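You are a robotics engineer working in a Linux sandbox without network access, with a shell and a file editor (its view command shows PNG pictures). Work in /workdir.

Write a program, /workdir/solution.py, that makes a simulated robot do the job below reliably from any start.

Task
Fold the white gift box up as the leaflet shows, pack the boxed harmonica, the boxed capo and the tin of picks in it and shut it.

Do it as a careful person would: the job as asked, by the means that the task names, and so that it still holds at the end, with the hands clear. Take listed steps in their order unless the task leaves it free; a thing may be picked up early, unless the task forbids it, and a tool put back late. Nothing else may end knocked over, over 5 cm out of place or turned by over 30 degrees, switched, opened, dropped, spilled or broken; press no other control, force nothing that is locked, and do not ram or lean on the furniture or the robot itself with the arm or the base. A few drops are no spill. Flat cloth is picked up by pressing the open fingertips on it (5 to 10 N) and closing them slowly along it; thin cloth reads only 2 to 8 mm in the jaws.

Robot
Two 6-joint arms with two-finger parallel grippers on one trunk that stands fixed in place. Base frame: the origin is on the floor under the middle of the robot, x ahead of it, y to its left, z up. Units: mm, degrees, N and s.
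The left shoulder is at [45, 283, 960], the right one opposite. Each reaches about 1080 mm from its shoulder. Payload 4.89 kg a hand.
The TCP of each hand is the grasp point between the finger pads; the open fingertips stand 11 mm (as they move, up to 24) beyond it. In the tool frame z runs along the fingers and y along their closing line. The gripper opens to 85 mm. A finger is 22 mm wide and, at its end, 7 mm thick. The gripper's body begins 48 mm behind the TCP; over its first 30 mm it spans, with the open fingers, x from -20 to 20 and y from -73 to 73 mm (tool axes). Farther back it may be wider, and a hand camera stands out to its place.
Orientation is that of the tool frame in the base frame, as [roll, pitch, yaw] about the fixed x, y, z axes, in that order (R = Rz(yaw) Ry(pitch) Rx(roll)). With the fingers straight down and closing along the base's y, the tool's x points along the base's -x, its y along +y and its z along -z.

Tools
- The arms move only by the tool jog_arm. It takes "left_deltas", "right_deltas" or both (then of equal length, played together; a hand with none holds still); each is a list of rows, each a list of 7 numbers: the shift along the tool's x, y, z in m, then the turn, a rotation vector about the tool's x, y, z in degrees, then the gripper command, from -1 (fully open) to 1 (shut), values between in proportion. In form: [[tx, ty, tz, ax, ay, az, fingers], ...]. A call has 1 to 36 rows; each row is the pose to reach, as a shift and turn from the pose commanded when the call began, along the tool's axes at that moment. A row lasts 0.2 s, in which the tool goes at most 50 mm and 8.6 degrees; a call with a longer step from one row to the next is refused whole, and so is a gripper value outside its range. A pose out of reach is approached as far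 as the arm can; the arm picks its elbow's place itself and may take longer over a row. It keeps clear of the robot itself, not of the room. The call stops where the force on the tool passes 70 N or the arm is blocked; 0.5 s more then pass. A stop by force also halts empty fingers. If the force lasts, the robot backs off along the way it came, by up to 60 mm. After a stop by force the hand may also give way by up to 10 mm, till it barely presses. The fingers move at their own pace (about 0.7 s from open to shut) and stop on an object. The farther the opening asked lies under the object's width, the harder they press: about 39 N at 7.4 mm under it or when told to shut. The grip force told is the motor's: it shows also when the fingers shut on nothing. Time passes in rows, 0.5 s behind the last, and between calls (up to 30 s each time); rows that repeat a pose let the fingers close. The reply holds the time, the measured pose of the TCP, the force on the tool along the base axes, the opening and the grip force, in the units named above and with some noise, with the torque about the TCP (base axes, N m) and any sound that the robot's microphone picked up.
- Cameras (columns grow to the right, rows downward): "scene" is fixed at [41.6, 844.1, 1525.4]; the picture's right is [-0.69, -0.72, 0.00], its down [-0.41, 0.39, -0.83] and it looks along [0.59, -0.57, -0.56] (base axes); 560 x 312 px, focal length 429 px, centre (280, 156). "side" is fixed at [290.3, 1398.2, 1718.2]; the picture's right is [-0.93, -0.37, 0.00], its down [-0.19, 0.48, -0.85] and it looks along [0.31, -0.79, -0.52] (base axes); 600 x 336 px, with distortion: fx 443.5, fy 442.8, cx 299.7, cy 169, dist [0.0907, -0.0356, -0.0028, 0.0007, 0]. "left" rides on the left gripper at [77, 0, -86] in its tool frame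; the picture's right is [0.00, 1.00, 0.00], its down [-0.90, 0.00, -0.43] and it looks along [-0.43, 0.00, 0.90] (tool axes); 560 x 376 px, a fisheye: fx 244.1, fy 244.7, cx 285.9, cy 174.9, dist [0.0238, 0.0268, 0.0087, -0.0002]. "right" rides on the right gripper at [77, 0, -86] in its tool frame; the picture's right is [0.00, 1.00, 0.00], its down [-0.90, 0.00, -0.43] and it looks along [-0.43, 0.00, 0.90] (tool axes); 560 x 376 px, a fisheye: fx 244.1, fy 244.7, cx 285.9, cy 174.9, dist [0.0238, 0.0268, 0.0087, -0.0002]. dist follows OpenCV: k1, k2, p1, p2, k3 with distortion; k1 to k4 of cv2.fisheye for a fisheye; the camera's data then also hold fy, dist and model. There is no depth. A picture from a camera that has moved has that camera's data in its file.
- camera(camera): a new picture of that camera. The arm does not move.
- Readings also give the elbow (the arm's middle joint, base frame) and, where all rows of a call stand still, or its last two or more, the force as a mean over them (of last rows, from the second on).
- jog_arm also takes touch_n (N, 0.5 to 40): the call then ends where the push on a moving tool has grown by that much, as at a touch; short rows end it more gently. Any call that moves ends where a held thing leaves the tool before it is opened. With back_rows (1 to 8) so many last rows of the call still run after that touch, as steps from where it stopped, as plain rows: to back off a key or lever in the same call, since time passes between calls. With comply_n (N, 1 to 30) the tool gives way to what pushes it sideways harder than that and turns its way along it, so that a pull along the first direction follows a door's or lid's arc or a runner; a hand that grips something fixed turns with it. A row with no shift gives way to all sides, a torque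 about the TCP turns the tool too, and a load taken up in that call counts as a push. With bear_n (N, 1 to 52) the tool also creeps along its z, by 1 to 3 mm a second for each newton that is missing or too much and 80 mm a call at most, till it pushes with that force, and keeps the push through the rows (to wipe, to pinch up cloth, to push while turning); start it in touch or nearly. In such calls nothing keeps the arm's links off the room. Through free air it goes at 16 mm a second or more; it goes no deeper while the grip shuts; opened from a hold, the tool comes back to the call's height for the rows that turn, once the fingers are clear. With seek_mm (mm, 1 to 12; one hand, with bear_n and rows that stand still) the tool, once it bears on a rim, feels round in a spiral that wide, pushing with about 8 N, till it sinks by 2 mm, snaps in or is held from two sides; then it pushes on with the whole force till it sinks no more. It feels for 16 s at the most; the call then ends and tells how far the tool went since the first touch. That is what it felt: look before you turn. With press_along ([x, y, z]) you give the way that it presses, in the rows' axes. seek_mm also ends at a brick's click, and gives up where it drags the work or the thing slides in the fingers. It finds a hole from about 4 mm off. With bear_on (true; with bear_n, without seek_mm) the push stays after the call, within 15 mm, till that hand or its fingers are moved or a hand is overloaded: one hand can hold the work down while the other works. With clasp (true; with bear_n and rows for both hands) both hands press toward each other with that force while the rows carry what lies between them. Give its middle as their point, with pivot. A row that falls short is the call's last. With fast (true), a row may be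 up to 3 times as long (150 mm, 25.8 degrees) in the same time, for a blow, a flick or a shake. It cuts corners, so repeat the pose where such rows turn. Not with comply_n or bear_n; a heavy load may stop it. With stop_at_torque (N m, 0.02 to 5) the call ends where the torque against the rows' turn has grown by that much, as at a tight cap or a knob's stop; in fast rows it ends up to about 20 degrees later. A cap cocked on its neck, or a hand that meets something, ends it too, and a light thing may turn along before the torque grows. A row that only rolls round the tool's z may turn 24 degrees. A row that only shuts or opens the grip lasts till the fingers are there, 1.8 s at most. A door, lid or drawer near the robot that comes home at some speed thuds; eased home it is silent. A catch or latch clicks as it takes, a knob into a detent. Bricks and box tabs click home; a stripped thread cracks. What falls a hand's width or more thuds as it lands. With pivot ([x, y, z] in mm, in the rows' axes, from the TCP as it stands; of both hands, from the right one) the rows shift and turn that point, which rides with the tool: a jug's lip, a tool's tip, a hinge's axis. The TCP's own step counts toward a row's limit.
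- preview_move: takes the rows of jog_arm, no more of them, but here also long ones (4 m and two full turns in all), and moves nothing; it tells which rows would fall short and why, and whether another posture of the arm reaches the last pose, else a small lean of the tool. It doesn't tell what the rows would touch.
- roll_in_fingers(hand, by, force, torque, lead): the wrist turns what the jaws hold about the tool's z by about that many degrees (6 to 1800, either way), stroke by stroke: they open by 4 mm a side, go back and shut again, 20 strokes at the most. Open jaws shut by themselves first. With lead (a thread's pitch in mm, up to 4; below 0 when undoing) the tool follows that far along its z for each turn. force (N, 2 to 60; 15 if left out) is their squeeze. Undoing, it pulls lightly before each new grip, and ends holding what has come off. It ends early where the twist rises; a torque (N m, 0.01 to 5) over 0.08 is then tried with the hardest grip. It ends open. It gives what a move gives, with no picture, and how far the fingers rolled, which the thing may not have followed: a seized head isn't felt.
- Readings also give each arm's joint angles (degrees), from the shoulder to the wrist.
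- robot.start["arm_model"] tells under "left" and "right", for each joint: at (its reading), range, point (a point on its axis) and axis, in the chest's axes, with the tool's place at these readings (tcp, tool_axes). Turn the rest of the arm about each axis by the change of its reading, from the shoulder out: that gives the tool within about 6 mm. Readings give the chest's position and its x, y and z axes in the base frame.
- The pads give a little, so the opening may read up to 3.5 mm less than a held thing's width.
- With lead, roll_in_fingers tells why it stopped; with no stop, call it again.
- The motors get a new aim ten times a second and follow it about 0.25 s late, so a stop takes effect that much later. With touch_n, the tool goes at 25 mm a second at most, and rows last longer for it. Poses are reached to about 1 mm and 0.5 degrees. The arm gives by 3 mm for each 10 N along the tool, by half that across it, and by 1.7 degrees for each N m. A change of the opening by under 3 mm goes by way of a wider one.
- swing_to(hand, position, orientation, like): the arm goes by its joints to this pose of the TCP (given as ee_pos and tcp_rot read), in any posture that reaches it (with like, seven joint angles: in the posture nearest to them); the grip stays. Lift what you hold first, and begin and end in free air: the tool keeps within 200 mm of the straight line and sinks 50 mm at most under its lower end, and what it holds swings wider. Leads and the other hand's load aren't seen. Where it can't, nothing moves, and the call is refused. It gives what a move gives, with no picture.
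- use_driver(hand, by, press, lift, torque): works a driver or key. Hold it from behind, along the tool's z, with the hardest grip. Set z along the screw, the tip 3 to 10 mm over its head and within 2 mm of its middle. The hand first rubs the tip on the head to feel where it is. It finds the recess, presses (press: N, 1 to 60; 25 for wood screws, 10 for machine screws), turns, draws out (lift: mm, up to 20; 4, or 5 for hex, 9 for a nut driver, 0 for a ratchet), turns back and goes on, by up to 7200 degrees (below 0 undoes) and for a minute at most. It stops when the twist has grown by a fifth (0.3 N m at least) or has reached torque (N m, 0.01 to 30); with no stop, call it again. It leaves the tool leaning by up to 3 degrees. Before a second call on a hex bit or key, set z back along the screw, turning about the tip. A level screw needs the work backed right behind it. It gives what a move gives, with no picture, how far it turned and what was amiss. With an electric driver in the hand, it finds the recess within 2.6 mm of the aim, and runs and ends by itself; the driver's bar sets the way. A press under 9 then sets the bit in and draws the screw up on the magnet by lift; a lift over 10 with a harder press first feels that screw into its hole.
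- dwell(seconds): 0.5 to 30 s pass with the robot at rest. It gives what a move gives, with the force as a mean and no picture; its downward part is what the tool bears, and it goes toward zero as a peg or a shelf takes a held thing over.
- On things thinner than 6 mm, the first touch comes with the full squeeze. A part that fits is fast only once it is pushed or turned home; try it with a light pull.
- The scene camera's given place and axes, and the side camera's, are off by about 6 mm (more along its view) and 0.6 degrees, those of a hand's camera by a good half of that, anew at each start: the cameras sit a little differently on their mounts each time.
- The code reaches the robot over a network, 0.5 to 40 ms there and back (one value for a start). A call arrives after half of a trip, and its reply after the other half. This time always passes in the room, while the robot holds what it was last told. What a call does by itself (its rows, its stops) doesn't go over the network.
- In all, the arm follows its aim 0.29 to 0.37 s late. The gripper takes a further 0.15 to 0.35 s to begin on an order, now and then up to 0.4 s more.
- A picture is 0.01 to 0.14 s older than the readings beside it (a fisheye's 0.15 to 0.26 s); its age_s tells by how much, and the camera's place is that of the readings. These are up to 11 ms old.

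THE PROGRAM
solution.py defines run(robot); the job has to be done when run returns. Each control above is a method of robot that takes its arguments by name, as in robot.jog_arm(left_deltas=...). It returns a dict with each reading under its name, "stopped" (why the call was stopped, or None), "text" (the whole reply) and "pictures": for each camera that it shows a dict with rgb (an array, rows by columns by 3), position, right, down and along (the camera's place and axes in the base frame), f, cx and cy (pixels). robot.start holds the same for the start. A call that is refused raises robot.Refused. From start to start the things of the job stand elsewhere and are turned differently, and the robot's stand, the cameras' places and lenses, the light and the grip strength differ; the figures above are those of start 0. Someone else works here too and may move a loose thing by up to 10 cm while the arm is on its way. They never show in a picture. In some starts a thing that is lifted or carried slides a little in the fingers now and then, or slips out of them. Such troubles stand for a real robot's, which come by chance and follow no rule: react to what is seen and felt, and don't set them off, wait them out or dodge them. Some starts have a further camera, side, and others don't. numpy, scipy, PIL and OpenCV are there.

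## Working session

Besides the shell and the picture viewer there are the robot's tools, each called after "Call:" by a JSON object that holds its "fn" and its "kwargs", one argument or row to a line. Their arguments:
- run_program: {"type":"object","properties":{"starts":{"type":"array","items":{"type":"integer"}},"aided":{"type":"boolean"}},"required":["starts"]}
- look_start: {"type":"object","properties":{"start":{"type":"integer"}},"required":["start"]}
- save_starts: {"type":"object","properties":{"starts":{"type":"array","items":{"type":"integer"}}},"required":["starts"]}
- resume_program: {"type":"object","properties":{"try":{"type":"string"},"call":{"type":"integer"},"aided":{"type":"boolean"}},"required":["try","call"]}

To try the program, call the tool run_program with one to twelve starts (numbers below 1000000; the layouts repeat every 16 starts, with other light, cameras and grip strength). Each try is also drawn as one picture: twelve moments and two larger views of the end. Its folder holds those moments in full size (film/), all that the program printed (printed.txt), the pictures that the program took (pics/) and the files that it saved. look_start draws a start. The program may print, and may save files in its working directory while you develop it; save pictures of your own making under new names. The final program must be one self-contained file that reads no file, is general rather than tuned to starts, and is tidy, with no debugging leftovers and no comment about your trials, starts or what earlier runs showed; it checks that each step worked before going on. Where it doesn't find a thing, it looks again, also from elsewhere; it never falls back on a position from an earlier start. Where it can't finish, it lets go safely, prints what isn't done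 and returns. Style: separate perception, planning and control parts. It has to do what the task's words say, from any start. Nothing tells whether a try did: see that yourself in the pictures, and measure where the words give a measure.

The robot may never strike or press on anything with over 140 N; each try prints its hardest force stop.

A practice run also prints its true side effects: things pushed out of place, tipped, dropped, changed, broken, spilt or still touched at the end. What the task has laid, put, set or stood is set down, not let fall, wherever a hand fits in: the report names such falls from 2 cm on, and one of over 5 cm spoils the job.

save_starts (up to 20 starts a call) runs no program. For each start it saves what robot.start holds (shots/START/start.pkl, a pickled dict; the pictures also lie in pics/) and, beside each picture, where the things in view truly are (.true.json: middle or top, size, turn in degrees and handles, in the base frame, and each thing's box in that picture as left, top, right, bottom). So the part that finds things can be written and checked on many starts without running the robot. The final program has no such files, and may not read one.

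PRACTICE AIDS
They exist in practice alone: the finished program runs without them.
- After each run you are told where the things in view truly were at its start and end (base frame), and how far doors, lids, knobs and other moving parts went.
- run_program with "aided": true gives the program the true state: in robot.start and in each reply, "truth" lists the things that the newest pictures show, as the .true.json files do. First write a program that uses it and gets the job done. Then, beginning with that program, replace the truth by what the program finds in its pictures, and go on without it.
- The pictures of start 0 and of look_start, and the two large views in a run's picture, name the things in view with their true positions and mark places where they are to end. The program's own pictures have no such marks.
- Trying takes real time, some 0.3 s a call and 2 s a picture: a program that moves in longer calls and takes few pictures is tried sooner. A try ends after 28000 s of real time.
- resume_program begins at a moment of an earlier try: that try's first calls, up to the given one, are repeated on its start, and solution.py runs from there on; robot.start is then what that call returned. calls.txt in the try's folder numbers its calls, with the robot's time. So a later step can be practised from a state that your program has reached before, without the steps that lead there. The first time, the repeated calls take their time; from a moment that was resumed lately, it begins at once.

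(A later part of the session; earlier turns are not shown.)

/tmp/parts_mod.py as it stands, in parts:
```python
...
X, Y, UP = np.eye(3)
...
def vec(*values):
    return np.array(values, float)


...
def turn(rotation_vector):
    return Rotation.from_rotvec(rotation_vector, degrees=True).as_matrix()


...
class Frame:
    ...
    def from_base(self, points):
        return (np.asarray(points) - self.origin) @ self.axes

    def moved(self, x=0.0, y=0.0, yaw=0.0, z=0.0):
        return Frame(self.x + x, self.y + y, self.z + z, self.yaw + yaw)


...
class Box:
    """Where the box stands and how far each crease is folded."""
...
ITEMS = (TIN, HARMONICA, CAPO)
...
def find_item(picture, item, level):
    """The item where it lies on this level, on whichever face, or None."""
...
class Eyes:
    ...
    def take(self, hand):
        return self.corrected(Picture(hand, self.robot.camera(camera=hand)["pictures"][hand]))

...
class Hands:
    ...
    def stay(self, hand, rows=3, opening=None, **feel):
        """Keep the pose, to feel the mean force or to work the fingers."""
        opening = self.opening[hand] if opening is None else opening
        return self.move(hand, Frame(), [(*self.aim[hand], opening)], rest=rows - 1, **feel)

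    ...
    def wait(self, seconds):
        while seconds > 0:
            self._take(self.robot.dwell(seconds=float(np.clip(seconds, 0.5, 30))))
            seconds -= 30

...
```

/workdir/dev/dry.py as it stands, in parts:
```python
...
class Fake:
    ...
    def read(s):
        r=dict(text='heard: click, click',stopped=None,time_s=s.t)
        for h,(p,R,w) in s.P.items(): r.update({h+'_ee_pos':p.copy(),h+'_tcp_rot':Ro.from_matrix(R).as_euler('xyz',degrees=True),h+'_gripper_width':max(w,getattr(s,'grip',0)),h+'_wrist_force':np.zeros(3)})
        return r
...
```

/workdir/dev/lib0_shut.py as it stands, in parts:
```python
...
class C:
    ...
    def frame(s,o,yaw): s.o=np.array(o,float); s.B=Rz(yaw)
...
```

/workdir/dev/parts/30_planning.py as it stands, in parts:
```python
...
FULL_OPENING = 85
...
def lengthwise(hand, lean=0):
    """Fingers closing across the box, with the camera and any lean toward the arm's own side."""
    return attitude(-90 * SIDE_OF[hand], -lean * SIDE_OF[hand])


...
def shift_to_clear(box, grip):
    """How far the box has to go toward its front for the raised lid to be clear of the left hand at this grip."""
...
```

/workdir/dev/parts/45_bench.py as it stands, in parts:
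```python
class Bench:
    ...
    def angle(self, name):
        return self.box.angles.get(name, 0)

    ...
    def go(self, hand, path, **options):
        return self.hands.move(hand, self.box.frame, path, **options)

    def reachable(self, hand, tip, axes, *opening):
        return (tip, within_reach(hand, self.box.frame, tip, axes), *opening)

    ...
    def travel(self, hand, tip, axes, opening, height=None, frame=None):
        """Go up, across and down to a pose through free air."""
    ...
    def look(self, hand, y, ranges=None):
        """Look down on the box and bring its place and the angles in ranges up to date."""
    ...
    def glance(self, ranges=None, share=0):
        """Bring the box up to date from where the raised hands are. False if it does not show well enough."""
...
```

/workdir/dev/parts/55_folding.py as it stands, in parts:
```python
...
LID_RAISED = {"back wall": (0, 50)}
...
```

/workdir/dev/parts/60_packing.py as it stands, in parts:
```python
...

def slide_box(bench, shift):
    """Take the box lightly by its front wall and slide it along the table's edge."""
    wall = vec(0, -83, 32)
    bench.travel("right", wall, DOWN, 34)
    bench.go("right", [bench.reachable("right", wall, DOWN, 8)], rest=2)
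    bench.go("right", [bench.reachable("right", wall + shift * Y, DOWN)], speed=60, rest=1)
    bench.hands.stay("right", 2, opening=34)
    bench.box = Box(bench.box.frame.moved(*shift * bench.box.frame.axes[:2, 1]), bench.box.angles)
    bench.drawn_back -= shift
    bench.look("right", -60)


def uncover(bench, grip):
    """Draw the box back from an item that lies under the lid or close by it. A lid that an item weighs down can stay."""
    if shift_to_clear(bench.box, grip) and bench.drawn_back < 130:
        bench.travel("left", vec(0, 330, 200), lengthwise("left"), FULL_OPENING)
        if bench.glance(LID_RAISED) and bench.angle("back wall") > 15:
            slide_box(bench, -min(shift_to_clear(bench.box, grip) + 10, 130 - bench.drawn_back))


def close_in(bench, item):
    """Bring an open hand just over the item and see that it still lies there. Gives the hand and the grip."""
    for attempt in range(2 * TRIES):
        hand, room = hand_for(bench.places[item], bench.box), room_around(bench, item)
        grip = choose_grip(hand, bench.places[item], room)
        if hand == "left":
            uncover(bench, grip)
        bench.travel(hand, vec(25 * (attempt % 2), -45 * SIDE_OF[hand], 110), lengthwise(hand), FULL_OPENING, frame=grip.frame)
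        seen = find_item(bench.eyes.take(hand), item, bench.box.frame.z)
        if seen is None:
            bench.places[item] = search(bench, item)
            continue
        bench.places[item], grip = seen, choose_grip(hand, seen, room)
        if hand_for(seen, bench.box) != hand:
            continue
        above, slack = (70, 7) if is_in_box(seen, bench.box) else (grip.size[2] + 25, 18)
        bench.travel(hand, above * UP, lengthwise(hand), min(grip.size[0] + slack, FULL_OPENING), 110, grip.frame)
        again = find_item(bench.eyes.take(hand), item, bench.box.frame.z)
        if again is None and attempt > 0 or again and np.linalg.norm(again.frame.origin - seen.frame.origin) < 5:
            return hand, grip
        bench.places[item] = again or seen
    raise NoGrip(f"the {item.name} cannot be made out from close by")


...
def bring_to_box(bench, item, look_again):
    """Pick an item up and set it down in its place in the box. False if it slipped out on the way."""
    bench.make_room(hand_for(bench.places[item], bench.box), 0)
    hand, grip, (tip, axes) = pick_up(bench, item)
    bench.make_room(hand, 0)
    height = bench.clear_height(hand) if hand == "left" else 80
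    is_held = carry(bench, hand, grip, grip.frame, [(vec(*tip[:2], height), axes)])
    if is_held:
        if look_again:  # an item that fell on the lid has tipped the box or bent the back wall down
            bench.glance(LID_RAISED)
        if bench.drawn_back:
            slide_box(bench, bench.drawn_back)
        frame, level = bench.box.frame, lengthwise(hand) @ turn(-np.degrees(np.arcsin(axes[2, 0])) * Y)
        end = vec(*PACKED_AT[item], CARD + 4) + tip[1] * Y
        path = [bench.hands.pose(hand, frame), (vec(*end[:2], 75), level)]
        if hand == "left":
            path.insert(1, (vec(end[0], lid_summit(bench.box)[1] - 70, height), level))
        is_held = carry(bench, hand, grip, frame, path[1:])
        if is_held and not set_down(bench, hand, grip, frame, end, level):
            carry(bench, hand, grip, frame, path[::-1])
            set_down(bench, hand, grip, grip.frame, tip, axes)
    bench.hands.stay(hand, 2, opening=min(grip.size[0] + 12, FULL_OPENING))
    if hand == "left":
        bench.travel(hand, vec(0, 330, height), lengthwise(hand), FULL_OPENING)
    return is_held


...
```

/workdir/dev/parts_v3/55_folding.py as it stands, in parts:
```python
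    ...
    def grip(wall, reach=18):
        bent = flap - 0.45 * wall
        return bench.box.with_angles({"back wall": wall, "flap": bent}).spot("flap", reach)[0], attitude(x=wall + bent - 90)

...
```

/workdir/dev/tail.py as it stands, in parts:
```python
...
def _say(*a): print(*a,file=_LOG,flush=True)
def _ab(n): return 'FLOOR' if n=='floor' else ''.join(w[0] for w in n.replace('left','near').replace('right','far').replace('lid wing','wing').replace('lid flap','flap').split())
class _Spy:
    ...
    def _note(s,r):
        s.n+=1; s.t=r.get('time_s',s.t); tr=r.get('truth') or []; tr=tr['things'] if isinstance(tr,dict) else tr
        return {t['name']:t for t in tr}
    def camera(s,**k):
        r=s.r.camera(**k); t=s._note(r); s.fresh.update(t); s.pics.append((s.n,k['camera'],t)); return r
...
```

```bash
cd /workdir && dev/l 085 | head -100; cat dev/parts/45_bench.py
```

```text
== 8 packing
 #229 600.6 r [ -2.6 -60.9 162. ] F[-0.2 -0.7 0.1] w85
LOOK #231 (678.6 -103.9 -0.7) err(0.6 -0.9 0.3) 476/0.74 bw=24/? f=71/68 fbe=87/? ffe=90/90 fs=89/89 fw=97/95 iw=100/100 nbe=85/? nfe=90/90 ns=89/89 nw=99/95 wt=79/79
 #232 603.0 r [ 0.5 -191. 159. ] F[-0.2 -0.4 -0.1] w85
 #233 606.6 l [-15.9 429.4 109.7] F[-0.2 -0.2 -0.1] w85
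ITEM #234 tin of picks (623.7 326.0 -0) (44, 44, 17) fit 1.5 true [([624, 325, 748], -91, 0)]
 #235 610.3 l [-60.5 429.1 42.1] F[-0.1 -0.5 -0.5] w62
ITEM #236 tin of picks (623.8 323.1 -1) (44, 44, 17) fit 1.1 true [([624, 325, 748], -91, 0)]
 #237 612.7 l [-60.7 429.3 2.9] F[-0.8 -1. 0.1] w62
 #238 614.9 l [-60.6 429.4 2.9] F[ 0. -0.1 0.3] w44
 #239 616.9 l [-60.6 430.6 164.8] F[-0.1 0.1 0.1] w44
 #240 618.7 l [ 15.2 316.2 161. ] F[ 0.1 0.5 -1.3] w44
 #241 620.1 l [ 15.1 316.3 161.1] F[-0. -0. -0.1] w58 heard: thud
DROP [(' gift box', array([-1., 1., 1.]), -1, 0), ('harmonica', array([-19., 553., 10.]), 3, 0), (' of picks', array([ 10., 304., 8.]), -103, 0)] [('f', 68), ('l', 0.8), ('bw', 23.8)]
 #247 623.3 l [ 15.1 316.3 161.1] F[ 0.1 -0.2 0. ] w56
 #248 624.7 l [ -0. 329.9 165.4] F[-0.4 0.1 0.5] w85
 #249 628.1 l [ -8.3 524.6 201.5] F[-0. 0.4 0. ] w85
ITEM #250 tin of picks (693.5 197.2 76) (44, 44, 17) fit 0.7 true [([692, 200, 748], -103, 0)]
 #251 631.6 l [ 2.4 330. 201.8] F[ 0.1 -0.1 0.1] w85
LOOK #253 (678.8 -104.2 -0.7) err(0.8 -1.2 0.3) 501/0.76 bw=24/24 f=71/68 fbe=88/87 ffe=90/90 fs=89/89 fw=97/95 iw=100/100 nbe=85/84 nfe=90/90 ns=89/89 nw=99/95 wt=79/79
SLIDE -90
 #254 635.8 r [ 0.9 -80.5 30. ] F[-0.6 -0.4 0.2] w34
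 #255 637.0 r [ 0.4 -83.1 32. ] F[-0.2 0. 0. ] w10
 #256 639.5 r [ -0.3 -174.4 32.2] F[ 0. -0.2 -0.1] w10
 #257 640.9 r [ -0.3 -174.4 32.2] F[ 0. 0.2 -0. ] w34
 #258 644.5 r [ 0.3 -60.7 160.7] F[ 0.2 -0.1 0.1] w85
LOOK #260 (676.9 -195.7 -0.8) err(0.9 -0.7 0.2) 389/0.72 bw=25/24 f=71/68 fbe=86/86 ffe=90/90 fs=89/89 fw=98/90 iw=100/102 nbe=85/84 nfe=90/? ns=89/89 nw=99/? wt=79/77
 #261 648.2 l [ 54.6 383.7 108.7] F[-0. 0.1 -0.3] w85
ITEM #262 tin of picks (692.1 200.2 -12) (44, 44, 17) fit 0.5 true [([692, 200, 748], -103, 0)]
 #263 650.1 l [ 9.4 395.7 41.6] F[ 0.5 -1. -0.2] w62
ITEM #264 tin of picks (692.5 200.6 -13) (44, 44, 17) fit 0.5 true [([692, 200, 748], -103, 0)]
 #265 652.5 l [ 10.2 394.7 3.8] F[-0.5 -0.2 0.3] w62
 #266 654.6 l [ 10.2 394.7 3.9] F[ 0. -0.1 0.1] w44
 #267 656.7 r [ -0.2 -188.6 160.6] F[-0.3 -0.4 -0. ] w85
 #268 658.7 l [ 8. 394.8 165.1] F[-0. 0.1 -0.3] w44
LOOK #270 (677.2 -196.2 -1.2) err(1.2 -1.2 -0.2) 480/0.68 bw=24/? f=71/68 fbe=87/86 ffe=90/90 fs=89/89 fw=99/95 iw=100/102 nbe=86/84 nfe=90/90 ns=89/89 nw=99/95 wt=79/77
SLIDE 90
 #271 662.8 r [ -0.3 -81.9 31.8] F[ 0.2 -0.2 -0.2] w34
 #272 664.4 r [ -0.3 -81.9 31.9] F[ 0.1 -0.3 0.1] w10
 #273 666.8 r [-0.7 5.6 31.6] F[ 0.3 -0.2 2.3] w10
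 #274 668.2 r [-0.8 5.8 30.9] F[0.1 0. 0.6] w34
 #275 671.8 r [ 0.8 -59.3 160.7] F[ 0. 0.2 -0. ] w85
LOOK #277 (679.3 -107.2 -1) err(1.3 -0.2 -0) 522/0.69 bw=25/? f=69/68 fbe=87/? ffe=90/90 fs=89/89 fw=98/95 iw=100/103 nbe=85/? nfe=90/90 ns=89/89 nw=99/95 wt=79/76
 #278 676.4 l [19.3 44.6 73.4] F[ 0.2 0.6 -0.8] w44
 #279 680.0 l [17.7 45.1 7.3] F[-0.4 -0.2 0.4] w44 TOUCH
 #280 681.4 l [17.7 45.1 7.3] F[0.1 0. 0.2] w57
 #281 682.5 l [17.7 45.1 7.3] F[ 0. -0.1 -0. ] w57
 #282 685.9 l [ 2.8 330.8 166. ] F[-0.1 -0.3 -0.7] w85
 #283 687.3 r [ -0.8 -60.3 159.6] F[ 0. -0.3 0.1] w85
LOOK #285 (678.7 -107.4 -1.1) err(0.7 -0.4 -0.1) 437/0.73 bw=25/? f=70/68 fbe=86/86 ffe=90/90 fs=89/89 fw=98/95 iw=100/103 nbe=85/? nfe=90/? ns=89/89 nw=99/95 wt=79/76
ITEM #286 tin of picks (698.0 -61.4 0) (44, 44, 17) fit 1.1 true [([698, -61, 751], 179, 0)]
 #287 689.7 r [ -0.4 -189.1 161.1] F[ 0.1 -0.6 -0. ] w85
 #288 692.1 l [-19. 508.5 110.8] F[ 0.2 -0.6 0.2] w85
ITEM #289 harmonica (667.7 448.1 4) (31, 105, 21) fit 0.3 true [([667, 449, 750], 3, 0)]
 #290 694.0 l [-20.2 555.3 45.6] F[-0.5 0.1 0.7] w49
ITEM #291 harmonica (667.5 447.2 3) (31, 105, 21) fit 0.4 true [([667, 449, 750], 3, 0)]
 #292 696.6 l [-21.2 554.9 1.9] F[-0. 0.5 0.5] w49
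 #293 698.0 l [-21.1 554.9 2. ] F[ 0.1 -0.3 0.1] w31
 #294 700.0 l [-21.1 553.9 168. ] F[ 0.3 -0.7 -1.3] w31
 #295 702.8 l [ 1.3 334.8 168.1] F[-0.1 -0.4 -1.2] w31
 #296 704.4 l [ 1.3 334.9 168.1] F[-0.1 0.2 -0.3] w45 heard: thud
DROP [(' gift box', array([-1., 0., 1.]), -1, 0), ('harmonica', array([ -0., 336., 10.]), 79, 0), (' of picks', array([18., 47., 11.]), 179, 0)] [('f', 68), ('l', 1.1), ('bw', 24.4)]
 #302 707.6 l [ 1.3 334.9 168.1] F[ 0.1 0. -0.1] w43
 #303 710.8 l [ -1.2 330.5 168. ] F[-0.1 0.1 0.3] w85
 #304 714.2 l [-10.1 526.2 200.5] F[ 0. 0.4 -0.1] w85
ITEM #305 harmonica (686.2 226.0 79) (31, 105, 21) fit 0.6 true [([685, 228, 750], 79, 0)]
 #306 717.7 l [ -0.4 329.9 199.5] F[ 0.3 -0.5 0.1] w85
LOOK #308 (678.5 -107.7 -1.1) err(0.5 -0.7 -0.1) 482/0.73 bw=25/24 f=70/68 fbe=87/86 ffe=90/90 fs=89/89 fw=98/95 iw=100/103 nbe=85/84 nfe=90/90 ns=89/89 nw=99/95 wt=79/76
SLIDE -50
 #309 721.9 r [ 0.3 -84.9 30.3] F[ 0.2 -0.7 -0.1] w34
 #310 723.1 r [ -0.1 -82.5 31.4] F[-0.1 0.1 0.4] w10
 #311 724.9 r [ -0.1 -131.7 32.5] F[-0.2 0.2 0. ] w10
 #312 726.5 r [ -0.1 -131.7 32.6] F[ 0. -0.1 0. ] w34
 #313 730.1 r [ 0.3 -59.6 160.7] F[-0.1 0.1 -0.2] w85
LOOK #315 (677.7 -156.4 -1) err(0.7 -0.4 -0) 472/0.76 bw=26/? f=70/68 fbe=87/86 ffe=90/90 fs=89/89 fw=99/95 iw=100/105 nbe=85/84 nfe=90/? ns=89/89 nw=99/? wt=79/74
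 #316 733.9 l [ 46.3 373.7 110.1] F[-0.1 -0.3 0.7] w85
ITEM #317 harmonica (685.2 228.0 79) (31, 105, 21) fit 0.4 true [([685, 228, 750], 79, 0)]
 #318 735.8 l [ 1.4 382.9 47.1] F[ 0.7 -1. -0.2] w49
ITEM #319 harmonica (685.9 228.5 79) (31, 105, 21) fit 0.3 true [([685, 228, 750], 79, 0)]
 #320 738.4 l [ 0.5 384.4 4.7] F[0.2 0.7 0.3] w49
 #321 740.4 l [ 0.5 384.3 4.7] F[-0. -0.1 -0. ] w31
 #322 742.4 r [ -0.3 -188.1 162. ] F[ 0.1 -0.5 -0. ] w85
 #323 744.4 l [ 0.4 384.8 170.5] F[ 0.4 0.4 -1.4] w31
LOOK #325 (677.8 -156.8 -1) err(0.8 -0.8 0) 497/0.71 bw=26/? f=70/68 fbe=87/86 ffe=90/90 fs=89/89 fw=98/95 iw=100/105 nbe=85/? nfe=90/90 ns=89/89 nw=99/95 wt=79/74
SLIDE 50
 #326 748.6 r [ 0.6 -82.8 31.8] F[ 0.2 -0.2 -0.2] w34
 #327 750.2 r [ 0.6 -82.8 31.9] F[0.2 0. 0. ] w10
 #328 752.0 r [ 0.6 -34.5 31.8] F[ 0.1 -1.2 2.8] w10
 #329 753.6 r [ 0.7 -34.7 30.8] F[-0.1 -0.2 0.7] w34
 #330 757.2 r [ 1. -59.6 160. ] F[-0.1 0.2 0.3] w85
LOOK #332 (678.4 -108.0 -1) err(0.4 -0.0 0) 522/0.70 bw=26/? f=69/68 fbe=87/? ffe=90/90 fs=89/89 fw=98/95 iw=100/106 nbe=85/? nfe=90/90 ns=89/89 nw=99/95 wt=79/73
 #333 761.6 l [-26.7 32.5 90.3] F[ 0.8 -0.4 -0.1] w31 left hand out of reach, approached as far as the arm can: row 17 (row 17: the arm would meet the other arm; sh
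 #334 762.4 l [-27. 32.9 89.2] F[-0.7 -0.2 -0.1] w31 left hand out of reach, approached as far as the arm can: row 1 (row 1: the arm would meet the other arm; shor
 #335 763.2 l [-27. 32.9 89.3] F[ 0. -0.4 -0.7] w31 left hand out of reach, approached as far as the arm can: row 1 (row 1: the arm would meet the other arm; shor
 #336 764.0 l [-27. 32.9 89.3] F[-0.4 -0.4 -0.5] w31 left hand out of reach, approached as far as the arm can: row 1 (row 1: the arm would meet the other arm; shor
 #337 764.8 l [-27. 32.9 89.3] F[ 0.1 -0.7 -0.7] w31 left hand out of reach, approached as far as the arm can: row 1 (row 1: the arm would meet the other arm; shor
 #338 777.7 l [ -2.5 320.1 7.7] F[-1. 1. 0.7] w31 TOUCH
 #339 779.1 l [ -2.1 319.5 6.6] F[-0.3 0. 0.3] w43
 #340 780.1 l [ -2.1 319.5 6.6] F[ 0.2 -0.1 0.1] w43
 #341 784.0 l [ 1.2 327.7 169.3] F[-0.4 0.1 -0.6] w85
class Bench:
    """The hands, the eyes and what is known of the things, with the moves that all steps share.

    Poses are in the box frame unless another frame is given.
    """

    def __init__(self, robot):
        self.hands, self.eyes = Hands(robot), Eyes(robot)
        self.box = self.table = self.holder = None
        self.places = {}
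        self.drawn_back = 0  # how far the box has been slid from its work place

    def angle(self, name):
        return self.box.angles.get(name, 0)

    def tip(self, hand):
        return self.hands.tip(hand, self.box.frame)

    def force(self, hand):
        return self.hands.force(hand, self.box.frame)

    def go(self, hand, path, **options):
        return self.hands.move(hand, self.box.frame, path, **options)

    def reachable(self, hand, tip, axes, *opening):
        return (tip, within_reach(hand, self.box.frame, tip, axes), *opening)

    def clear_height(self, hand):
        """A height at which the fingertips pass over what stands on this hand's side."""
        return max(110, lid_summit(self.box)[2] + 30) if hand == "left" else 110

    def make_room(self, hand, y):
        """Take the other hand away from where this one is going, unless it is holding the box."""
        other = HANDS[1 - HANDS.index(hand)]
        if other != self.holder and SIDE_OF[other] * (self.tip(other)[1] - y) < 150:
            self.travel(other, vec(0, y + 190 * SIDE_OF[other], max(160, self.clear_height(other))), lengthwise(other), FULL_OPENING)

    def travel(self, hand, tip, axes, opening, height=None, frame=None):
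        """Go up, across and down to a pose through free air."""
        if frame:
            tip, axes = self.box.frame.from_base(frame.to_base(tip)), self.box.frame.axes.T @ frame.axes @ axes
        self.make_room(hand, tip[1])
        height = height or self.clear_height(hand)
        start, start_axes = self.hands.pose(hand, self.box.frame)
        up, over = (vec(*point[:2], max(point[2], height)) for point in (start, tip))
        path = [self.reachable(hand, up, start_axes), self.reachable(hand, over, axes, opening), self.reachable(hand, tip, axes)]
        if abs(heading(axes) - heading(start_axes)) > 120:
            path.insert(1, self.reachable(hand, (up + over) / 2, attitude((heading(axes) + heading(start_axes)) / 2)))
        if not self.go(hand, path, rest=1):
            raise Unfinished(f"the {hand} hand met something on its way")

    def touch_down(self, hand, point, axes):
        """Lower the shut fingers onto a point. Gives by how much they stopped above it."""
        resting = against(point, UP, axes)[2]
        above = np.inf
        for _ in range(TRIES):
            self.go(hand, [(vec(*point[:2], resting - 6), axes)], speed=20, touch_n=3)
            before, above = above, self.tip(hand)[2] - resting
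            if above < 1.5 or before - above < 0.7:
                break
        return above

    def hold(self, hand, point, force, lean=30, above=26):
        """Pin the box down with the shut fingers; the push stays while the other hand works."""
        for _ in range(TRIES):
            self.let_go()
            axes = within_reach(hand, self.box.frame, point, lengthwise(hand, lean))
            self.travel(hand, point + above * UP, axes, 0)
            self.holder = hand
            if abs(self.touch_down(hand, point, axes)) < 4.5:
                self.hands.bear_on(hand, force)
                if self.force(hand)[2] > 0.6 * force:
                    return
            self.let_go()
            self.look(hand, point[1])
        raise Unfinished("the box cannot be held down")

    def let_go(self, rise=45, speed=200):
        if self.holder:
            tip, axes = self.hands.pose(self.holder)
            self.hands.move(self.holder, Frame(), [(tip + rise * UP, axes)], speed=speed, rest=1)
            self.hands.aim[self.holder] = self.hands.pose(self.holder)
            self.holder = None

    def look(self, hand, y, ranges=None):
        """Look down on the box and bring its place and the angles in ranges up to date."""
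        height = max(160, self.clear_height(hand))
        for x, back, up in ((0, 0, 0), (-40, 0, 25), (0, 50, 50)):
            self.travel(hand, vec(x, y + back * SIDE_OF[hand], height + up), lengthwise(hand), FULL_OPENING)
            if self.glance(ranges):
                return
        raise Unfinished("the box cannot be made out")

    def glance(self, ranges=None, share=0):
        """Bring the box up to date from where the raised hands are. False if it does not show well enough."""
        pictures = [self.eyes.take(hand) for hand in HANDS if self.tip(hand)[2] > 120]
        for span in (0, 36, 110):
            fit = track_box(self.box, pictures, ranges or {}, span)
            if fit.is_good and fit.share > share:
                self.box = fit.box
                return True
        return False
```

View /workdir/runs/085_start63/film.png

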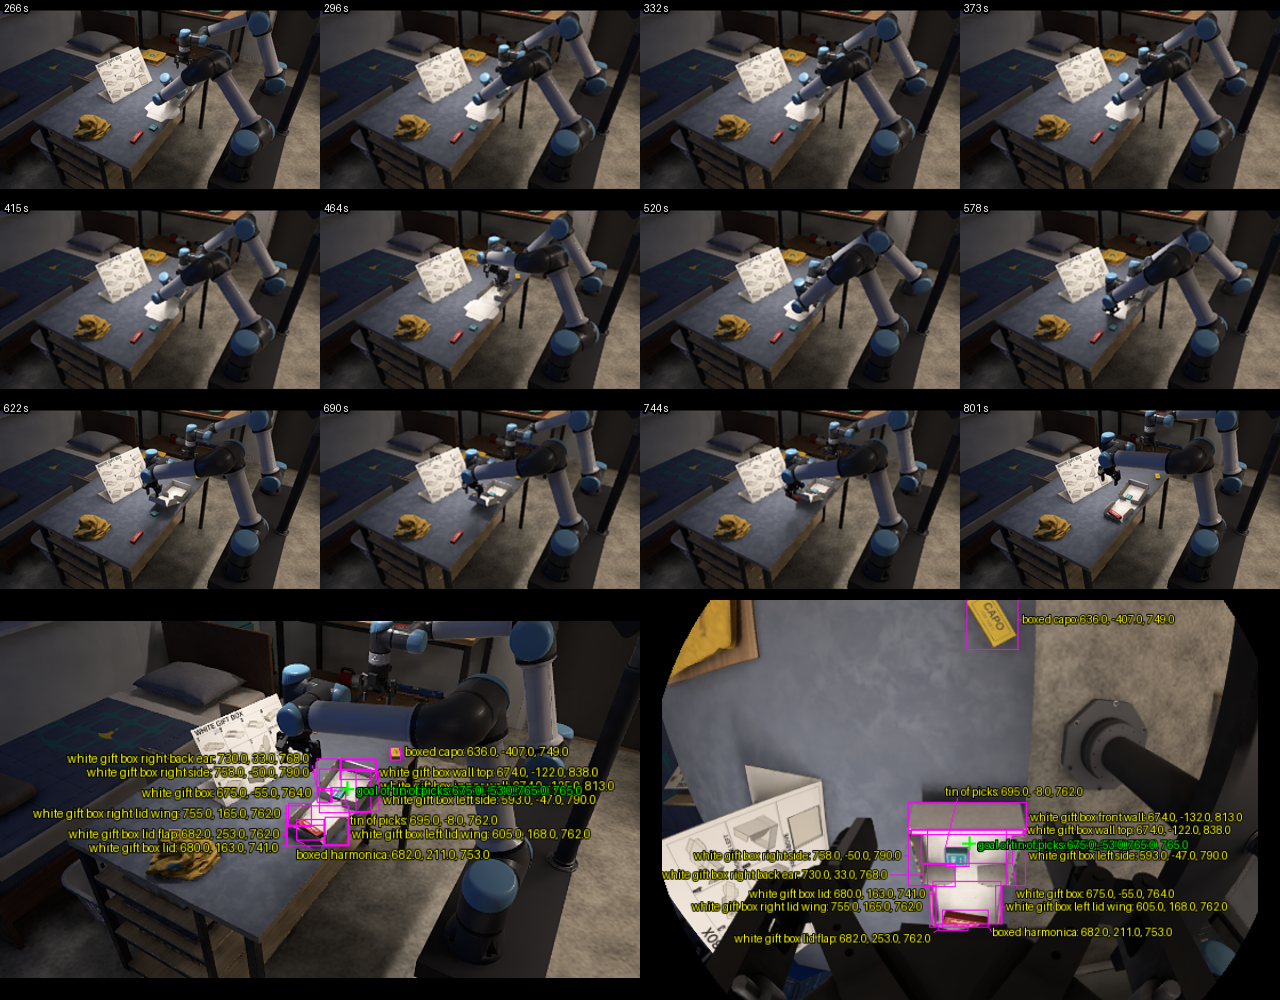

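```bash
cd /workdir && cat dev/parts/00_head.py && cat dev/parts/30_planning.py
```

```text
"""Fold the gift box as its leaflet shows, pack the harmonica, capo and tin, and shut it.

The file has five parts: the shapes of the things, perception, planning, control and the job.
Units are mm, degrees, N and s. The box frame has its origin on the table under the middle of
the box's floor, y toward the lid and z up.
"""
import re
from dataclasses import dataclass, field
from itertools import product

import cv2
import numpy as np
from scipy.ndimage import gaussian_filter1d
from scipy.optimize import least_squares
from scipy.spatial.transform import Rotation

HANDS = ("left", "right")
SIDE_OF = {"left": 1, "right": -1}
X, Y, UP = np.eye(3)
DOWN = np.diag([-1.0, 1.0, -1.0])  # fingers straight down, closing along y


class Unfinished(Exception):
    """A step of the job could not be done."""


def vec(*values):
    return np.array(values, float)


def unit(vectors):
    return vectors / (np.linalg.norm(vectors, axis=-1, keepdims=True) + 1e-12)


def cos(degrees):
    return np.cos(np.radians(degrees))


def sin(degrees):
    return np.sin(np.radians(degrees))


def turn(rotation_vector):
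    return Rotation.from_rotvec(rotation_vector, degrees=True).as_matrix()


def turn_between(start, end):
    """The rotation vector, in the axes of start, that leads to end."""
    return Rotation.from_matrix(start.T @ end).as_rotvec(degrees=True)


def wrap(angle, period=360):
    return (angle + period / 2) % period - period / 2


@dataclass(frozen=True)
class Frame:
    """A place and heading on the table."""

    x: float = 0.0
    y: float = 0.0
    z: float = 0.0
    yaw: float = 0.0

    @property
    def origin(self):
        return vec(self.x, self.y, self.z)

    @property
    def axes(self):
        c, s = cos(self.yaw), sin(self.yaw)
        return np.array([[c, -s, 0], [s, c, 0], [0, 0, 1]])

    def to_base(self, points):
        return np.asarray(points) @ self.axes.T + self.origin

    def from_base(self, points):
        return (np.asarray(points) - self.origin) @ self.axes

    def moved(self, x=0.0, y=0.0, yaw=0.0, z=0.0):
        return Frame(self.x + x, self.y + y, self.z + z, self.yaw + yaw)


# ---------------------------------------------------------------------------- planning

TIP = 24  # from the TCP to the end of the shut fingers
FINGER = 11  # half of a finger's width
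PAD_GIVE = 0.9  # by which a fingertip sinks in at a light touch
FULL_OPENING = 85
EDGE_TO_MIDDLE = 95  # so that the near side and wing overhang the table and can be lifted from below
WORK_ROOM = ((30, -232, 386), (180, -150, 300))  # half width, front and back of what the fingers need
PACKED_AT = {TIN: (19, 45), HARMONICA: (-27, 0), CAPO: (25, -28)}


def attitude(yaw=0, x=0, y=0):
    """Fingers down and turned by yaw, then leaned about x and about y."""
    return turn(y * Y) @ turn(x * X) @ turn(yaw * UP) @ DOWN


def lengthwise(hand, lean=0):
    """Fingers closing across the box, with the camera and any lean toward the arm's own side."""
    return attitude(-90 * SIDE_OF[hand], -lean * SIDE_OF[hand])


def heading(axes):
    """The yaw of an attitude."""
    return np.degrees(np.arctan2(-axes[1, 0], -axes[0, 0]))


def spare_reach(hand, tip, axes):
    """How much farther the arm could stretch at this pose in the base frame."""
    side, fingers = SIDE_OF[hand], axes[:, 2]
    wrist = tip - 266 * fingers - vec(60, 420 * side, 960)
    heading = np.degrees(np.arctan2(wrist[1], wrist[0]) + side * np.arcsin(134 / np.hypot(*wrist[:2])))
    ahead = vec(cos(heading), sin(heading), 0)
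    wrist = wrist - 100 * unit(np.cross(fingers, np.cross(UP, ahead)))
    return 817 - np.hypot(wrist @ ahead, wrist[2])


def lean_to_reach(hand, frame, tip, axes):
    """By how much the fingers have to point away from the robot for the arm to get there."""
    return next((lean for lean in range(30)
                 if spare_reach(hand, frame.to_base(tip), turn(-lean * Y) @ frame.axes @ axes) > 10), 30)


def within_reach(hand, frame, tip, axes):
    return frame.axes.T @ turn(-lean_to_reach(hand, frame, tip, axes) * Y) @ frame.axes @ axes


def against(point, normal, axes):
    """Where the tip is when the shut fingers just touch a face at this point."""
    corners = np.array([(x, side * y, z) for x in (-FINGER, FINGER) for side in (-1, 1)
                        for y, z in ((6.5, 0), (11, -6))]) @ axes.T
    heights = corners @ normal
    weights = np.exp(heights.min() - heights)
    contact = weights @ corners / weights.sum()
    return point - contact + normal * (contact @ normal - heights.min())


def behind(box, name, reach, axes):
    """The pose at which the shut fingers touch a panel's outside."""
    point, _, inside = box.spot(name, reach)
    return against(point - CARD / 2 * inside, -inside, axes), axes


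def finger_length(opening):
    """How far the fingers end beyond the TCP."""
    return 11 + 57 * (np.sqrt(1 - (opening / 114 - 0.1045) ** 2) - 0.766)


def length_of(name):
    panel = PANELS[name]
    return max((np.array(panel.outline) - panel.crease) @ panel.outward)


def bending_tip(name, angle, slant):
    """Where a finger that leans out by slant has to be to hold a panel of the flat blank at this angle."""
    crease, out, _ = Box(Frame()).spot(name, 0)
    way, outside = out * cos(angle) + UP * sin(angle), out * sin(angle) - UP * cos(angle)
    shaft, face = out * sin(slant) + UP * cos(slant), out * cos(slant) - UP * sin(slant)
    if angle <= 90 - slant:
        corner = crease + (length_of(name) - 1.5) * way + CARD / 2 * outside - 10 * shaft
    else:
        corner = crease + (length_of(name) - 9) * way + CARD / 2 * outside + UP
    tip = corner + FINGER * face
    return tip if slant > 20 else np.maximum(tip, vec(-np.inf, -np.inf, 4.4))


def ear_tip(side, end, angle, axes):
    """Where the fingers have to be to hold the ear of a standing side at this angle."""
    way, outside = vec(-side * sin(angle), end * cos(angle), 0), vec(side * cos(angle), end * sin(angle), 0)
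    girth = np.abs(outside @ axes) @ vec(FINGER, 8.5, 0)
    return vec(81.5 * side, 83 * end, 7.5) + 34 * way + (CARD / 2 + girth) * outside


def front_angles(wall, roll):
    """The front wall at this angle, with the inner wall rolled by that much over its two creases."""
    return {"front wall": wall, "wall top": 0.55 * roll, "inner wall": 0.45 * roll}


def front_tilt(box):
    """How far the inner wall has turned up from the table."""
    return sum(box.angles.get(name, 0) for name in lineage("inner wall"))


def rolling_pad(box, wall, roll):
    """Where the end of an upright finger has to be to hold the front like that."""
    box = box.with_angles(front_angles(wall, roll))
    if wall + roll > 90:
        return behind(box, "inner wall", 36, DOWN)[0]
    edge, _, inside = box.spot("inner wall", 48)
    return np.maximum(edge - CARD / 2 * inside - vec(0, 11, 18), vec(-np.inf, -np.inf, 1.5))


def pad_at(end, point, opening, axes=DOWN):
    """The pose of the hand whose finger toward the box's front or back ends at this point."""
    return point + axes @ vec(0, -end * opening / 2, TIP - finger_length(opening)), axes, opening


def straddling(box, lid, opening=80):
    """The open hand across the back corner: one finger behind the back wall, the other on the lid."""
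    lower = vec(0, 86.5 + CARD / 2, 37)
    crease, way, inside = box.with_angles({"back wall": 90, "lid": lid}).spot("lid", 0)
    gap = crease - CARD / 2 * inside - lower
    across = gap + way * (np.sqrt((gap @ way) ** 2 - gap @ gap + opening ** 2) - gap @ way)
    axes = attitude(x=-np.degrees(np.arctan2(across[2], -across[1])))
    return lower + across / 2 + axes[:, 2] * (TIP - finger_length(opening)), axes, opening


def frames_between(start, end, count):
    return [start.moved(*share * (end.origin - start.origin)[:2], share * wrap(end.yaw - start.yaw))
            for share in np.linspace(0, 1, count)]


def is_square(frame, goal):
    return abs(frame.x - goal.x) < 3.5 and abs(frame.yaw) < 1.2


def strokes(start, goal):
    """Where the pushes end that take the flat blank to its goal: one runs along it, one squares it."""
    middle = start.to_base(MIDDLE)
    squared = Frame(goal.x, middle[1] + (goal.x - middle[0]) * np.tan(np.radians(start.yaw / 2)) - MIDDLE[1], goal.z)
    shift = start.axes[:2, 1] * (goal.y - squared.y)
    if np.linalg.norm(shift) < 9:
        return [] if is_square(start, goal) else [squared]
    if is_square(start, goal):
        return [start.moved(*shift)]
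    return [start.moved(*shift), goal] if middle[0] + shift[0] > goal.x - 25 else [squared, goal]


def pushers(start, end):
    """For each hand that takes part in a stroke, where its tip touches the blank's rim, and the way out there."""
    x, y, _ = start.from_base(end.origin)
    if abs(x) < 0.1 and start.yaw == end.yaw:
        return {"right": (vec(0, -202.5, 0), -Y)} if y > 0 else {"left": (vec(0, 353.5, 0), Y)}
    rims = {}
    for hand, (half_width, along) in zip(HANDS, ((121, 237), (132.7, -55))):
        way = (end.to_base(along * Y) - start.to_base(along * Y)) @ (start.axes + end.axes)[:, 0]
        side = FAR if way < 0 else NEAR
        rims[hand] = vec(side * (half_width + FINGER), along, 0), side * X
    return rims


def footprint(sighting, beside, ahead):
    """Points that cover an item's foot and a margin beside it and off its ends."""
    half_width, half_length = sighting.size[0] / 2 + beside, sighting.size[1] / 2 + ahead
    points = level_grid(np.linspace(-half_width, half_width, 7), np.linspace(-half_length, half_length, 11), 0)
    return sighting.frame.to_base(points.reshape(-1, 3))


def in_the_way(points, start, end):
    """For each point, whether the blank passes over it on its way or the fingers need that place."""
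    x, y, _ = end.from_base(points).T
    needed = [(np.abs(x) < half_width) & (front < y) & (y < back) for half_width, front, back in WORK_ROOM]
    ends = strokes(start, end)
    for before, after in zip([start, *ends], ends):
        fingers = [tip + 5 * out for tip, out in pushers(before, after).values()]
        for frame in frames_between(before, after, 8):
            local = frame.from_base(points)
            needed += [BLANK.panel_at(local) >= 0, *(np.abs(local - tip)[:, :2].max(axis=1) < 18 for tip in fingers)]
    return np.any(needed, axis=0)


def items_in_the_way(places, start, end):
    return [item for item, place in places.items() if in_the_way(footprint(place, 8, 8), start, end).any()]


def choose_work_place(table, edge, blank, places):
    """Squarely at the table's edge, clear of other things, and where the fewest items have to give way."""
    others = table.things_besides(places.values(), edge)

    def cost(frame):
        return 3 * in_the_way(others, blank, frame).sum() + 100 * len(items_in_the_way(places, blank, frame)) + abs(frame.y + 80)

    return min((Frame(edge + EDGE_TO_MIDDLE, y, blank.z) for y in range(-115, -49, 5)), key=cost)


def choose_aside(hand, place, room, start, end):
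    """The nearest bare spot within reach where an item is out of the way."""
    shifts = level_grid(*[np.arange(-200, 201, 10)] * 2, 0).reshape(-1, 3)
    for shift in sorted(shifts, key=np.linalg.norm):
        aside = Sighting(place.frame.moved(*shift[:2]), place.size)
        if (room(footprint(aside, 20, 8)).min() > 4 and not in_the_way(footprint(aside, 18, 18), start, end).any()
                and lean_to_reach(hand, aside.frame, 6 * UP, DOWN) < 4):
            return aside
    return None


def is_in_box(place, box):
    return bool((np.abs(box.frame.from_base(place.frame.origin)[:2]) < 85).all())


def lies_well(place, box):
    """Whether an item is on the box's floor and clear of the wings' way down."""
    return bool((np.abs(box.frame.from_base(place.corners())) < (72, 77, 48)).all())


def hand_for(place, box):
    return "left" if box.frame.from_base(place.frame.origin)[1] > 90 else "right"


def choose_grip(hand, place, room):
    """The item's frame and size as the hand takes it: the fingers close along that frame's x."""
    width, length, _ = place.size
    turns = (0, 90) if width == length else (0,)
    frame = max((place.frame.moved(yaw=more) for more in turns),
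                key=lambda frame: min(room(frame.to_base(np.outer((-1, 1), X) * (width / 2 + 14))).min(), 20))
    middle = 45 * SIDE_OF[hand]
    return Sighting(frame.moved(yaw=middle + wrap(frame.yaw - middle, 180) - frame.yaw), place.size)


def shift_to_clear(box, grip):
    """How far the box has to go toward its front for the raised lid to be clear of the left hand at this grip."""
    points = box.place(BLANK.panel, BLANK.point)
    lid = points[(points[:, 1] > 100) & (points[:, 2] > 40)]
    for shift in range(0, 131, 10):
        local = grip.frame.from_base(box.frame.to_base(lid - shift * Y))
        if not (np.abs(local[:, :2] - (0, 22)) < (78, 84)).all(axis=1).any():
            return shift
    return 130 if abs(box.frame.from_base(grip.frame.origin)[0]) < 100 else 0


def lid_summit(box):
    """The highest point of the lid with its wings and flap."""
    points = box.place(BLANK.panel, BLANK.point)
    return points[points[:, 2].argmax()]
```

```bash
cd /workdir && cat dev/parts/40_hands.py dev/parts/10_shapes.py
```

```text
# ---------------------------------------------------------------------------- control

TRIES = 4
ROW_TIME = 0.2
ROWS_PER_CALL = 36
ROW_TURN = 8.3


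class Hands:
    """Leads the fingertips along paths and reads what they feel.

    A path is a list of (tip, axes) or (tip, axes, opening) in some frame. The tip is where the
    fingers end when they are shut.
    """

    def __init__(self, robot):
        self.robot = robot
        self.reading = robot.start
        self.aim = {hand: self.pose(hand) for hand in HANDS}
        self.opening = {hand: min(self.width(hand), FULL_OPENING) for hand in HANDS}
        self.bearing = {}  # the force with which a hand keeps pressing down
        self.clicks = 0

    def pose(self, hand, frame=Frame()):
        axes = Rotation.from_euler("xyz", self.reading[f"{hand}_tcp_rot"], degrees=True).as_matrix()
        tip = self.reading[f"{hand}_ee_pos"] + TIP * axes[:, 2]
        return frame.from_base(tip), frame.axes.T @ axes

    def tip(self, hand, frame=Frame()):
        return self.pose(hand, frame)[0]

    def force(self, hand, frame=Frame()):
        force = self.reading.get(f"{hand}_mean force", self.reading[f"{hand}_wrist_force"])
        return np.asarray(force) @ frame.axes

    def width(self, hand):
        return self.reading[f"{hand}_gripper_width"]

    def move(self, hand, frame, path, **options):
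        return self.move_together(frame, {hand: path}, **options)

    def move_together(self, frame, paths, speed=200, rest=0, carrying=False, **feel):
        """Play the paths side by side, then rest for some rows. True unless a force or a lost load ended them."""
        self.bearing = {hand: force for hand, force in self.bearing.items() if hand not in paths}
        steps = self._steps(frame, paths, speed * ROW_TIME)
        steps += steps[-1:] * rest
        overloads = 0
        while steps:
            stopped = self._play(steps[:ROWS_PER_CALL], feel)
            if not stopped:
                steps = steps[ROWS_PER_CALL:]
                continue
            if "limit" in stopped:
                overloads += 1
                self._press_again()
                is_harmless = overloads == 1 and not any(f"{hand} hand" in stopped for hand in paths)
            else:
                is_harmless = "left the tool" in stopped and not carrying  # only card that slid off the fingers
            if not is_harmless:
                return False
            played = re.search(r"in row (\d+)", stopped)
            steps = steps[int(played[1]) if played else ROWS_PER_CALL:] or steps[-1:]
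            steps = self._steps(Frame(), {hand: [step[hand] for step in steps] for hand in paths}, 1.1 * speed * ROW_TIME)
        return True

    def stay(self, hand, rows=3, opening=None, **feel):
        """Keep the pose, to feel the mean force or to work the fingers."""
        opening = self.opening[hand] if opening is None else opening
        return self.move(hand, Frame(), [(*self.aim[hand], opening)], rest=rows - 1, **feel)

    def bear_on(self, hand, force):
        """Press straight down, and keep pressing until this hand is moved again."""
        self.stay(hand, 17, bear_n=force, bear_on=True, press_along=(-self.aim[hand][1][2]).tolist())
        self.bearing[hand] = force

    def wait(self, seconds):
        while seconds > 0:
            self._take(self.robot.dwell(seconds=float(np.clip(seconds, 0.5, 30))))
            seconds -= 30

    def _play(self, steps, feel):
        """Send the steps as one call. Gives why it was stopped, if it was."""
        rows = {f"{hand}_deltas": [self._row(hand, *step[hand]) for step in steps] for hand in steps[0]}
        self._take(self.robot.jog_arm(**rows, **feel))
        stopped = self.reading["stopped"]
        for hand, (tip, axes, opening) in steps[-1].items():
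            self.aim[hand] = self.pose(hand) if stopped or "bear_n" in feel else (tip, axes)
            self.opening[hand] = opening
        self._trust_free_hands()
        return stopped

    def _press_again(self):
        """An overload of either hand ends a lasting push."""
        for hand, force in list(self.bearing.items()):
            self.aim[hand] = self.pose(hand)
            self.bear_on(hand, force)

    def _take(self, reading):
        self.reading = reading
        self.clicks += sum(line.count("click") for line in reading["text"].splitlines() if line.startswith("heard"))

    def _trust_free_hands(self):
        """A hand that nothing pushes is where it was told to be, whatever the bookkeeping says."""
        for hand in HANDS:
            force = np.linalg.norm(self.force(hand))
            if force < 2.5 and np.linalg.norm(self.tip(hand) - self.aim[hand][0]) > 1 + force:
                self.aim[hand] = self.pose(hand)

    def _steps(self, frame, paths, stride):
        now = {hand: (*self.aim[hand], self.opening[hand]) for hand in paths}
        steps = []
        for index in range(max(map(len, paths.values()))):
            goal = {}
            for hand, path in paths.items():
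                tip, axes, *opening = path[min(index, len(path) - 1)]
                goal[hand] = (frame.to_base(tip), frame.axes @ axes, opening[0] if opening else now[hand][2])
            shift = {hand: goal[hand][0] - now[hand][0] for hand in paths}
            twist = {hand: turn_between(now[hand][1], goal[hand][1]) for hand in paths}
            count = 1 + int(max(max(np.linalg.norm(shift[hand]) / stride, np.linalg.norm(twist[hand]) / ROW_TURN)
                                for hand in paths))
            for share in np.arange(1, count + 1) / count:
                steps.append({hand: (now[hand][0] + share * shift[hand], now[hand][1] @ turn(share * twist[hand]),
                                     goal[hand][2]) for hand in paths})
            now = goal
        return steps

    def _row(self, hand, tip, axes, opening):
        tip0, axes0 = self.aim[hand]
        shift = (tip - TIP * axes[:, 2] - tip0 + TIP * axes0[:, 2]) @ axes0
        fingers = np.clip(1 - 2 * opening / FULL_OPENING, -1, 1)
        return [float(value) for value in (*shift / 1000, *turn_between(axes0, axes), fingers)]


# ---------------------------------------------------------------------------- shapes

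CARD = 2.8
NEAR, FAR = -1, 1
FRONT, BACK = -1, 1
MIDDLE = vec(0, 74, 0)  # of the flat blank


@dataclass(frozen=True)
class Panel:
    """A piece of the flat blank: what it hangs on, a point of that crease, the way out, its outline.

    The floor and the back wall hang on nothing: the crease between them stays on the table.
    """

    parent: str
    crease: tuple
    outward: tuple
    outline: tuple


def paired(part, side):
    return f"{'near' if side == NEAR else 'far'} {part}"


def ear_of(side, end):
    return paired("front ear" if end == FRONT else "back ear", side)


def blank_panels():
    def symmetric(*half):
        return (*half, *((-x, y) for x, y in half[::-1]))

    panels = {
        "floor": Panel("", (0, 86.5), (0, -1), symmetric((81.5, -86.5), (81.5, 86.5))),
        "front wall": Panel("floor", (0, -86.5), (0, -1), symmetric((81, -86.5), (81, -139.5))),
        "wall top": Panel("front wall", (0, -139.5), (0, -1), symmetric((79, -139.5), (79, -146.3))),
        "inner wall": Panel("wall top", (0, -146.3), (0, -1), symmetric(
            (77, -146.3), (74.5, -196), (60, -196), (60, -199), (27, -199), (27, -196))),
        "back wall": Panel("", (0, 86.5), (0, 1), symmetric((79.7, 86.5), (79.7, 139.7))),
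        "lid": Panel("back wall", (0, 139.7), (0, 1), symmetric((77, 139.7), (77, 302.8))),
        "flap": Panel("lid", (0, 302.8), (0, 1), symmetric((71, 302.8), (60, 347))),
    }
    wing = ((77, 147.5), (86, 149.5), (96, 156), (107, 170), (121, 195), (121, 279), (77, 296))
    ear = ((83, 83), (131, 83), (131, 125), (121.5, 142.7), (83, 142.7))
    for side in (NEAR, FAR):
        panels[paired("side", side)] = Panel("floor", (81.5 * side, 0), (side, 0), tuple(
            (x * side, y) for x, y in ((81.5, -83), (132.7, -83), (132.7, 83), (81.5, 83))))
        panels[paired("wing", side)] = Panel("lid", (77 * side, 237), (side, 0), tuple((x * side, y) for x, y in wing))
        for end in (FRONT, BACK):
            panels[ear_of(side, end)] = Panel(paired("side", side), (106.5 * side, 83 * end), (0, end), tuple(
                (x * side, y * end) for x, y in ear))
    return panels


PANELS = blank_panels()


LATCHED = {"front wall": 89.6, "wall top": 79, "inner wall": 100,
           "near side": 89, "far side": 89, "near front ear": 90, "far front ear": 90}


def lineage(name):
    """The panel and all that it hangs on."""
    return [name, *lineage(PANELS[name].parent)] if name else []


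@dataclass
class Box:
    """Where the box stands and how far each crease is folded."""

    frame: Frame
    angles: dict = field(default_factory=dict)
    _placements: tuple = field(default=None, repr=False)

    def with_angles(self, angles):
        return Box(self.frame, {**self.angles, **angles})

    def loose_creases(self):
        """Those that are bent and that the front wall's tabs do not keep in place."""
        is_latched = LATCHED.items() <= self.angles.items()
        return [name for name, angle in self.angles.items() if abs(angle) > 4 and not (is_latched and name in LATCHED)]

    def placements(self):
        """For each panel, the rotation and shift that take it from the flat blank into the box frame."""
        if self._placements is None:
            placed = {"": (np.eye(3), CARD / 2 * UP)}
            for name, panel in PANELS.items():
                rotation, shift = placed[panel.parent]
                (x, y), crease = panel.outward, vec(*panel.crease, 0)
                fold = turn(self.angles.get(name, 0) * vec(y, -x, 0))
                placed[name] = rotation @ fold, shift + rotation @ (crease - fold @ crease)
            self._placements = tuple(map(np.array, zip(*map(placed.get, PANELS))))
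        return self._placements

    def place(self, numbers, points):
        """Where these points of the flat blank are, each on the panel of its number."""
        rotations, shifts = self.placements()
        return np.einsum("nij,nj->ni", rotations[numbers], points) + shifts[numbers]

    def spot(self, name, reach):
        """The point of a panel at this reach from its crease, the way out and the way its inside faces."""
        panel = PANELS[name]
        rotation, shift = (part[list(PANELS).index(name)] for part in self.placements())
        outward = rotation @ vec(*panel.outward, 0)
        return rotation @ vec(*panel.crease, 0) + shift + reach * outward, outward, rotation[:, 2]


@dataclass(frozen=True)
class Item:
    """A thing to pack: its width, length and height, and the colour of its wrapping."""

    name: str
    size: tuple
    hue: float
    hue_range: float
    saturation: float


HARMONICA = Item("harmonica", (31, 105, 21), 357, 20, 0.3)
CAPO = Item("capo", (36, 75, 18), 50, 20, 0.38)
TIN = Item("tin of picks", (44, 44, 17), 166, 36, 0.12)
ITEMS = (TIN, HARMONICA, CAPO)
```

```bash
cd /workdir && python3 - <<'E'
p='dev/parts/60_packing.py'; s=open(p).read()
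old=s[s.index('def slide_box'):s.index('def close_in')]
new='''def slide_box(bench, shift):
    """Take the box by its near side and slide it along the table's edge."""
    wall, axes = vec(-81.5, -20, 34), lengthwise("right")
    bench.travel("right", wall, axes, 26)
    bench.hands.stay("right", 2, opening=1)
    bench.go("right", [bench.reachable("right", wall + shift * Y, axes)], speed=60, rest=1)
    bench.hands.stay("right", 2, opening=26)
    bench.box = Box(bench.box.frame.moved(*shift * bench.box.frame.axes[:2, 1]), bench.box.angles)
    bench.drawn_back -= shift
    bench.look("right", -60)


def uncover(bench, grip):
    """Draw the box back from an item that lies under the lid or close by it. A lid that an item weighs down can stay."""
    if shift_to_clear(bench.box, grip) and bench.drawn_back < MOST_SHIFT:
        bench.travel("left", vec(0, 330, 200), lengthwise("left"), FULL_OPENING)
        if bench.glance(LID_RAISED) and bench.angle("back wall") > 15 and (shift := shift_to_clear(bench.box, grip)):
            slide_box(bench, -min(shift + 10, MOST_SHIFT - bench.drawn_back))


'''
s=s.replace(old,new)
s=s.replace('''        if bench.drawn_back:
            slide_box(bench, bench.drawn_back)
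        frame, level''','''        frame, level''')
s=s.replace('''            bench.look("right", -60)
            bench.places[item] = find_item(bench.eyes.take("right")''','''            bench.look("right", -60)
            if bench.drawn_back:
                slide_box(bench, bench.drawn_back)
            bench.places[item] = find_item(bench.eyes.take("right")''')
open(p,'w').write(s)
p='dev/parts/30_planning.py'; s=open(p).read()
s=s.replace('''PACKED_AT = {''','''MOST_SHIFT = 130  # by which the box can be drawn back over the table that the flat blank took up
PACKED_AT = {''')
s=s.replace('range(0, 131, 10)','range(0, MOST_SHIFT, 10)').replace('return 130 if abs','return MOST_SHIFT if abs')
open(p,'w').write(s)
E
grep -n "MOST_SHIFT" dev/parts/*.py
cat > dev/x2.py <<'E'
# drops: item width -> list of (x, y, yaw of the hand)
_carry=carry; _DROPS={44:[(15,318,0)],31:[(0,335,80)]}
def _where(bench,tag):
    S=bench.hands.robot; T={}
    for c in ('scene','left'): T.update(S._note(S.camera(camera=c)))
    _say(tag,[(n[-9:],bench.box.frame.from_base(t['centre']).round(),t['yaw'],t['tilt']) for n,t in T.items() if any(i.name in n for i in ITEMS[:2]) or n=='white gift box'],[(_ab(n[15:]),t['now']) for n,t in T.items() if n[15:] in('back wall','lid','lid flap')])
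def carry(bench,hand,grip,frame,path):
    d=_DROPS.get(int(grip.size[0]))
    if not d or hand!='left' or len(path)!=2: return _carry(bench,hand,grip,frame,path)
    x,y,yaw=d.pop(0); z=path[0][0][2]
    _carry(bench,hand,grip,frame,[(vec(x,y,z),turn(yaw*UP)@path[0][1])])
    H=bench.hands; H.stay(hand,2,opening=grip.size[0]+14); H.wait(1); _where(bench,'DROP')
    return False
_slide=slide_box
def slide_box(bench,shift): _say('SLIDE',shift); _slide(bench,shift)
E
X=x2.py dev/b 080_start63 8 9
```

```text
dev/parts/30_planning.py:9:MOST_SHIFT = 130  # by which the box can be drawn back over the table that the flat blank took up
dev/parts/30_planning.py:234:    for shift in range(0, MOST_SHIFT, 10):
dev/parts/30_planning.py:238:    return MOST_SHIFT if abs(box.frame.from_base(grip.frame.origin)[0]) < 100 else 0
dev/parts/60_packing.py:40:    if shift_to_clear(bench.box, grip) and bench.drawn_back < MOST_SHIFT:
dev/parts/60_packing.py:43:            slide_box(bench, -min(shift + 10, MOST_SHIFT - bench.drawn_back))
resume /workdir/runs/080_start63 step 8 call 228
```

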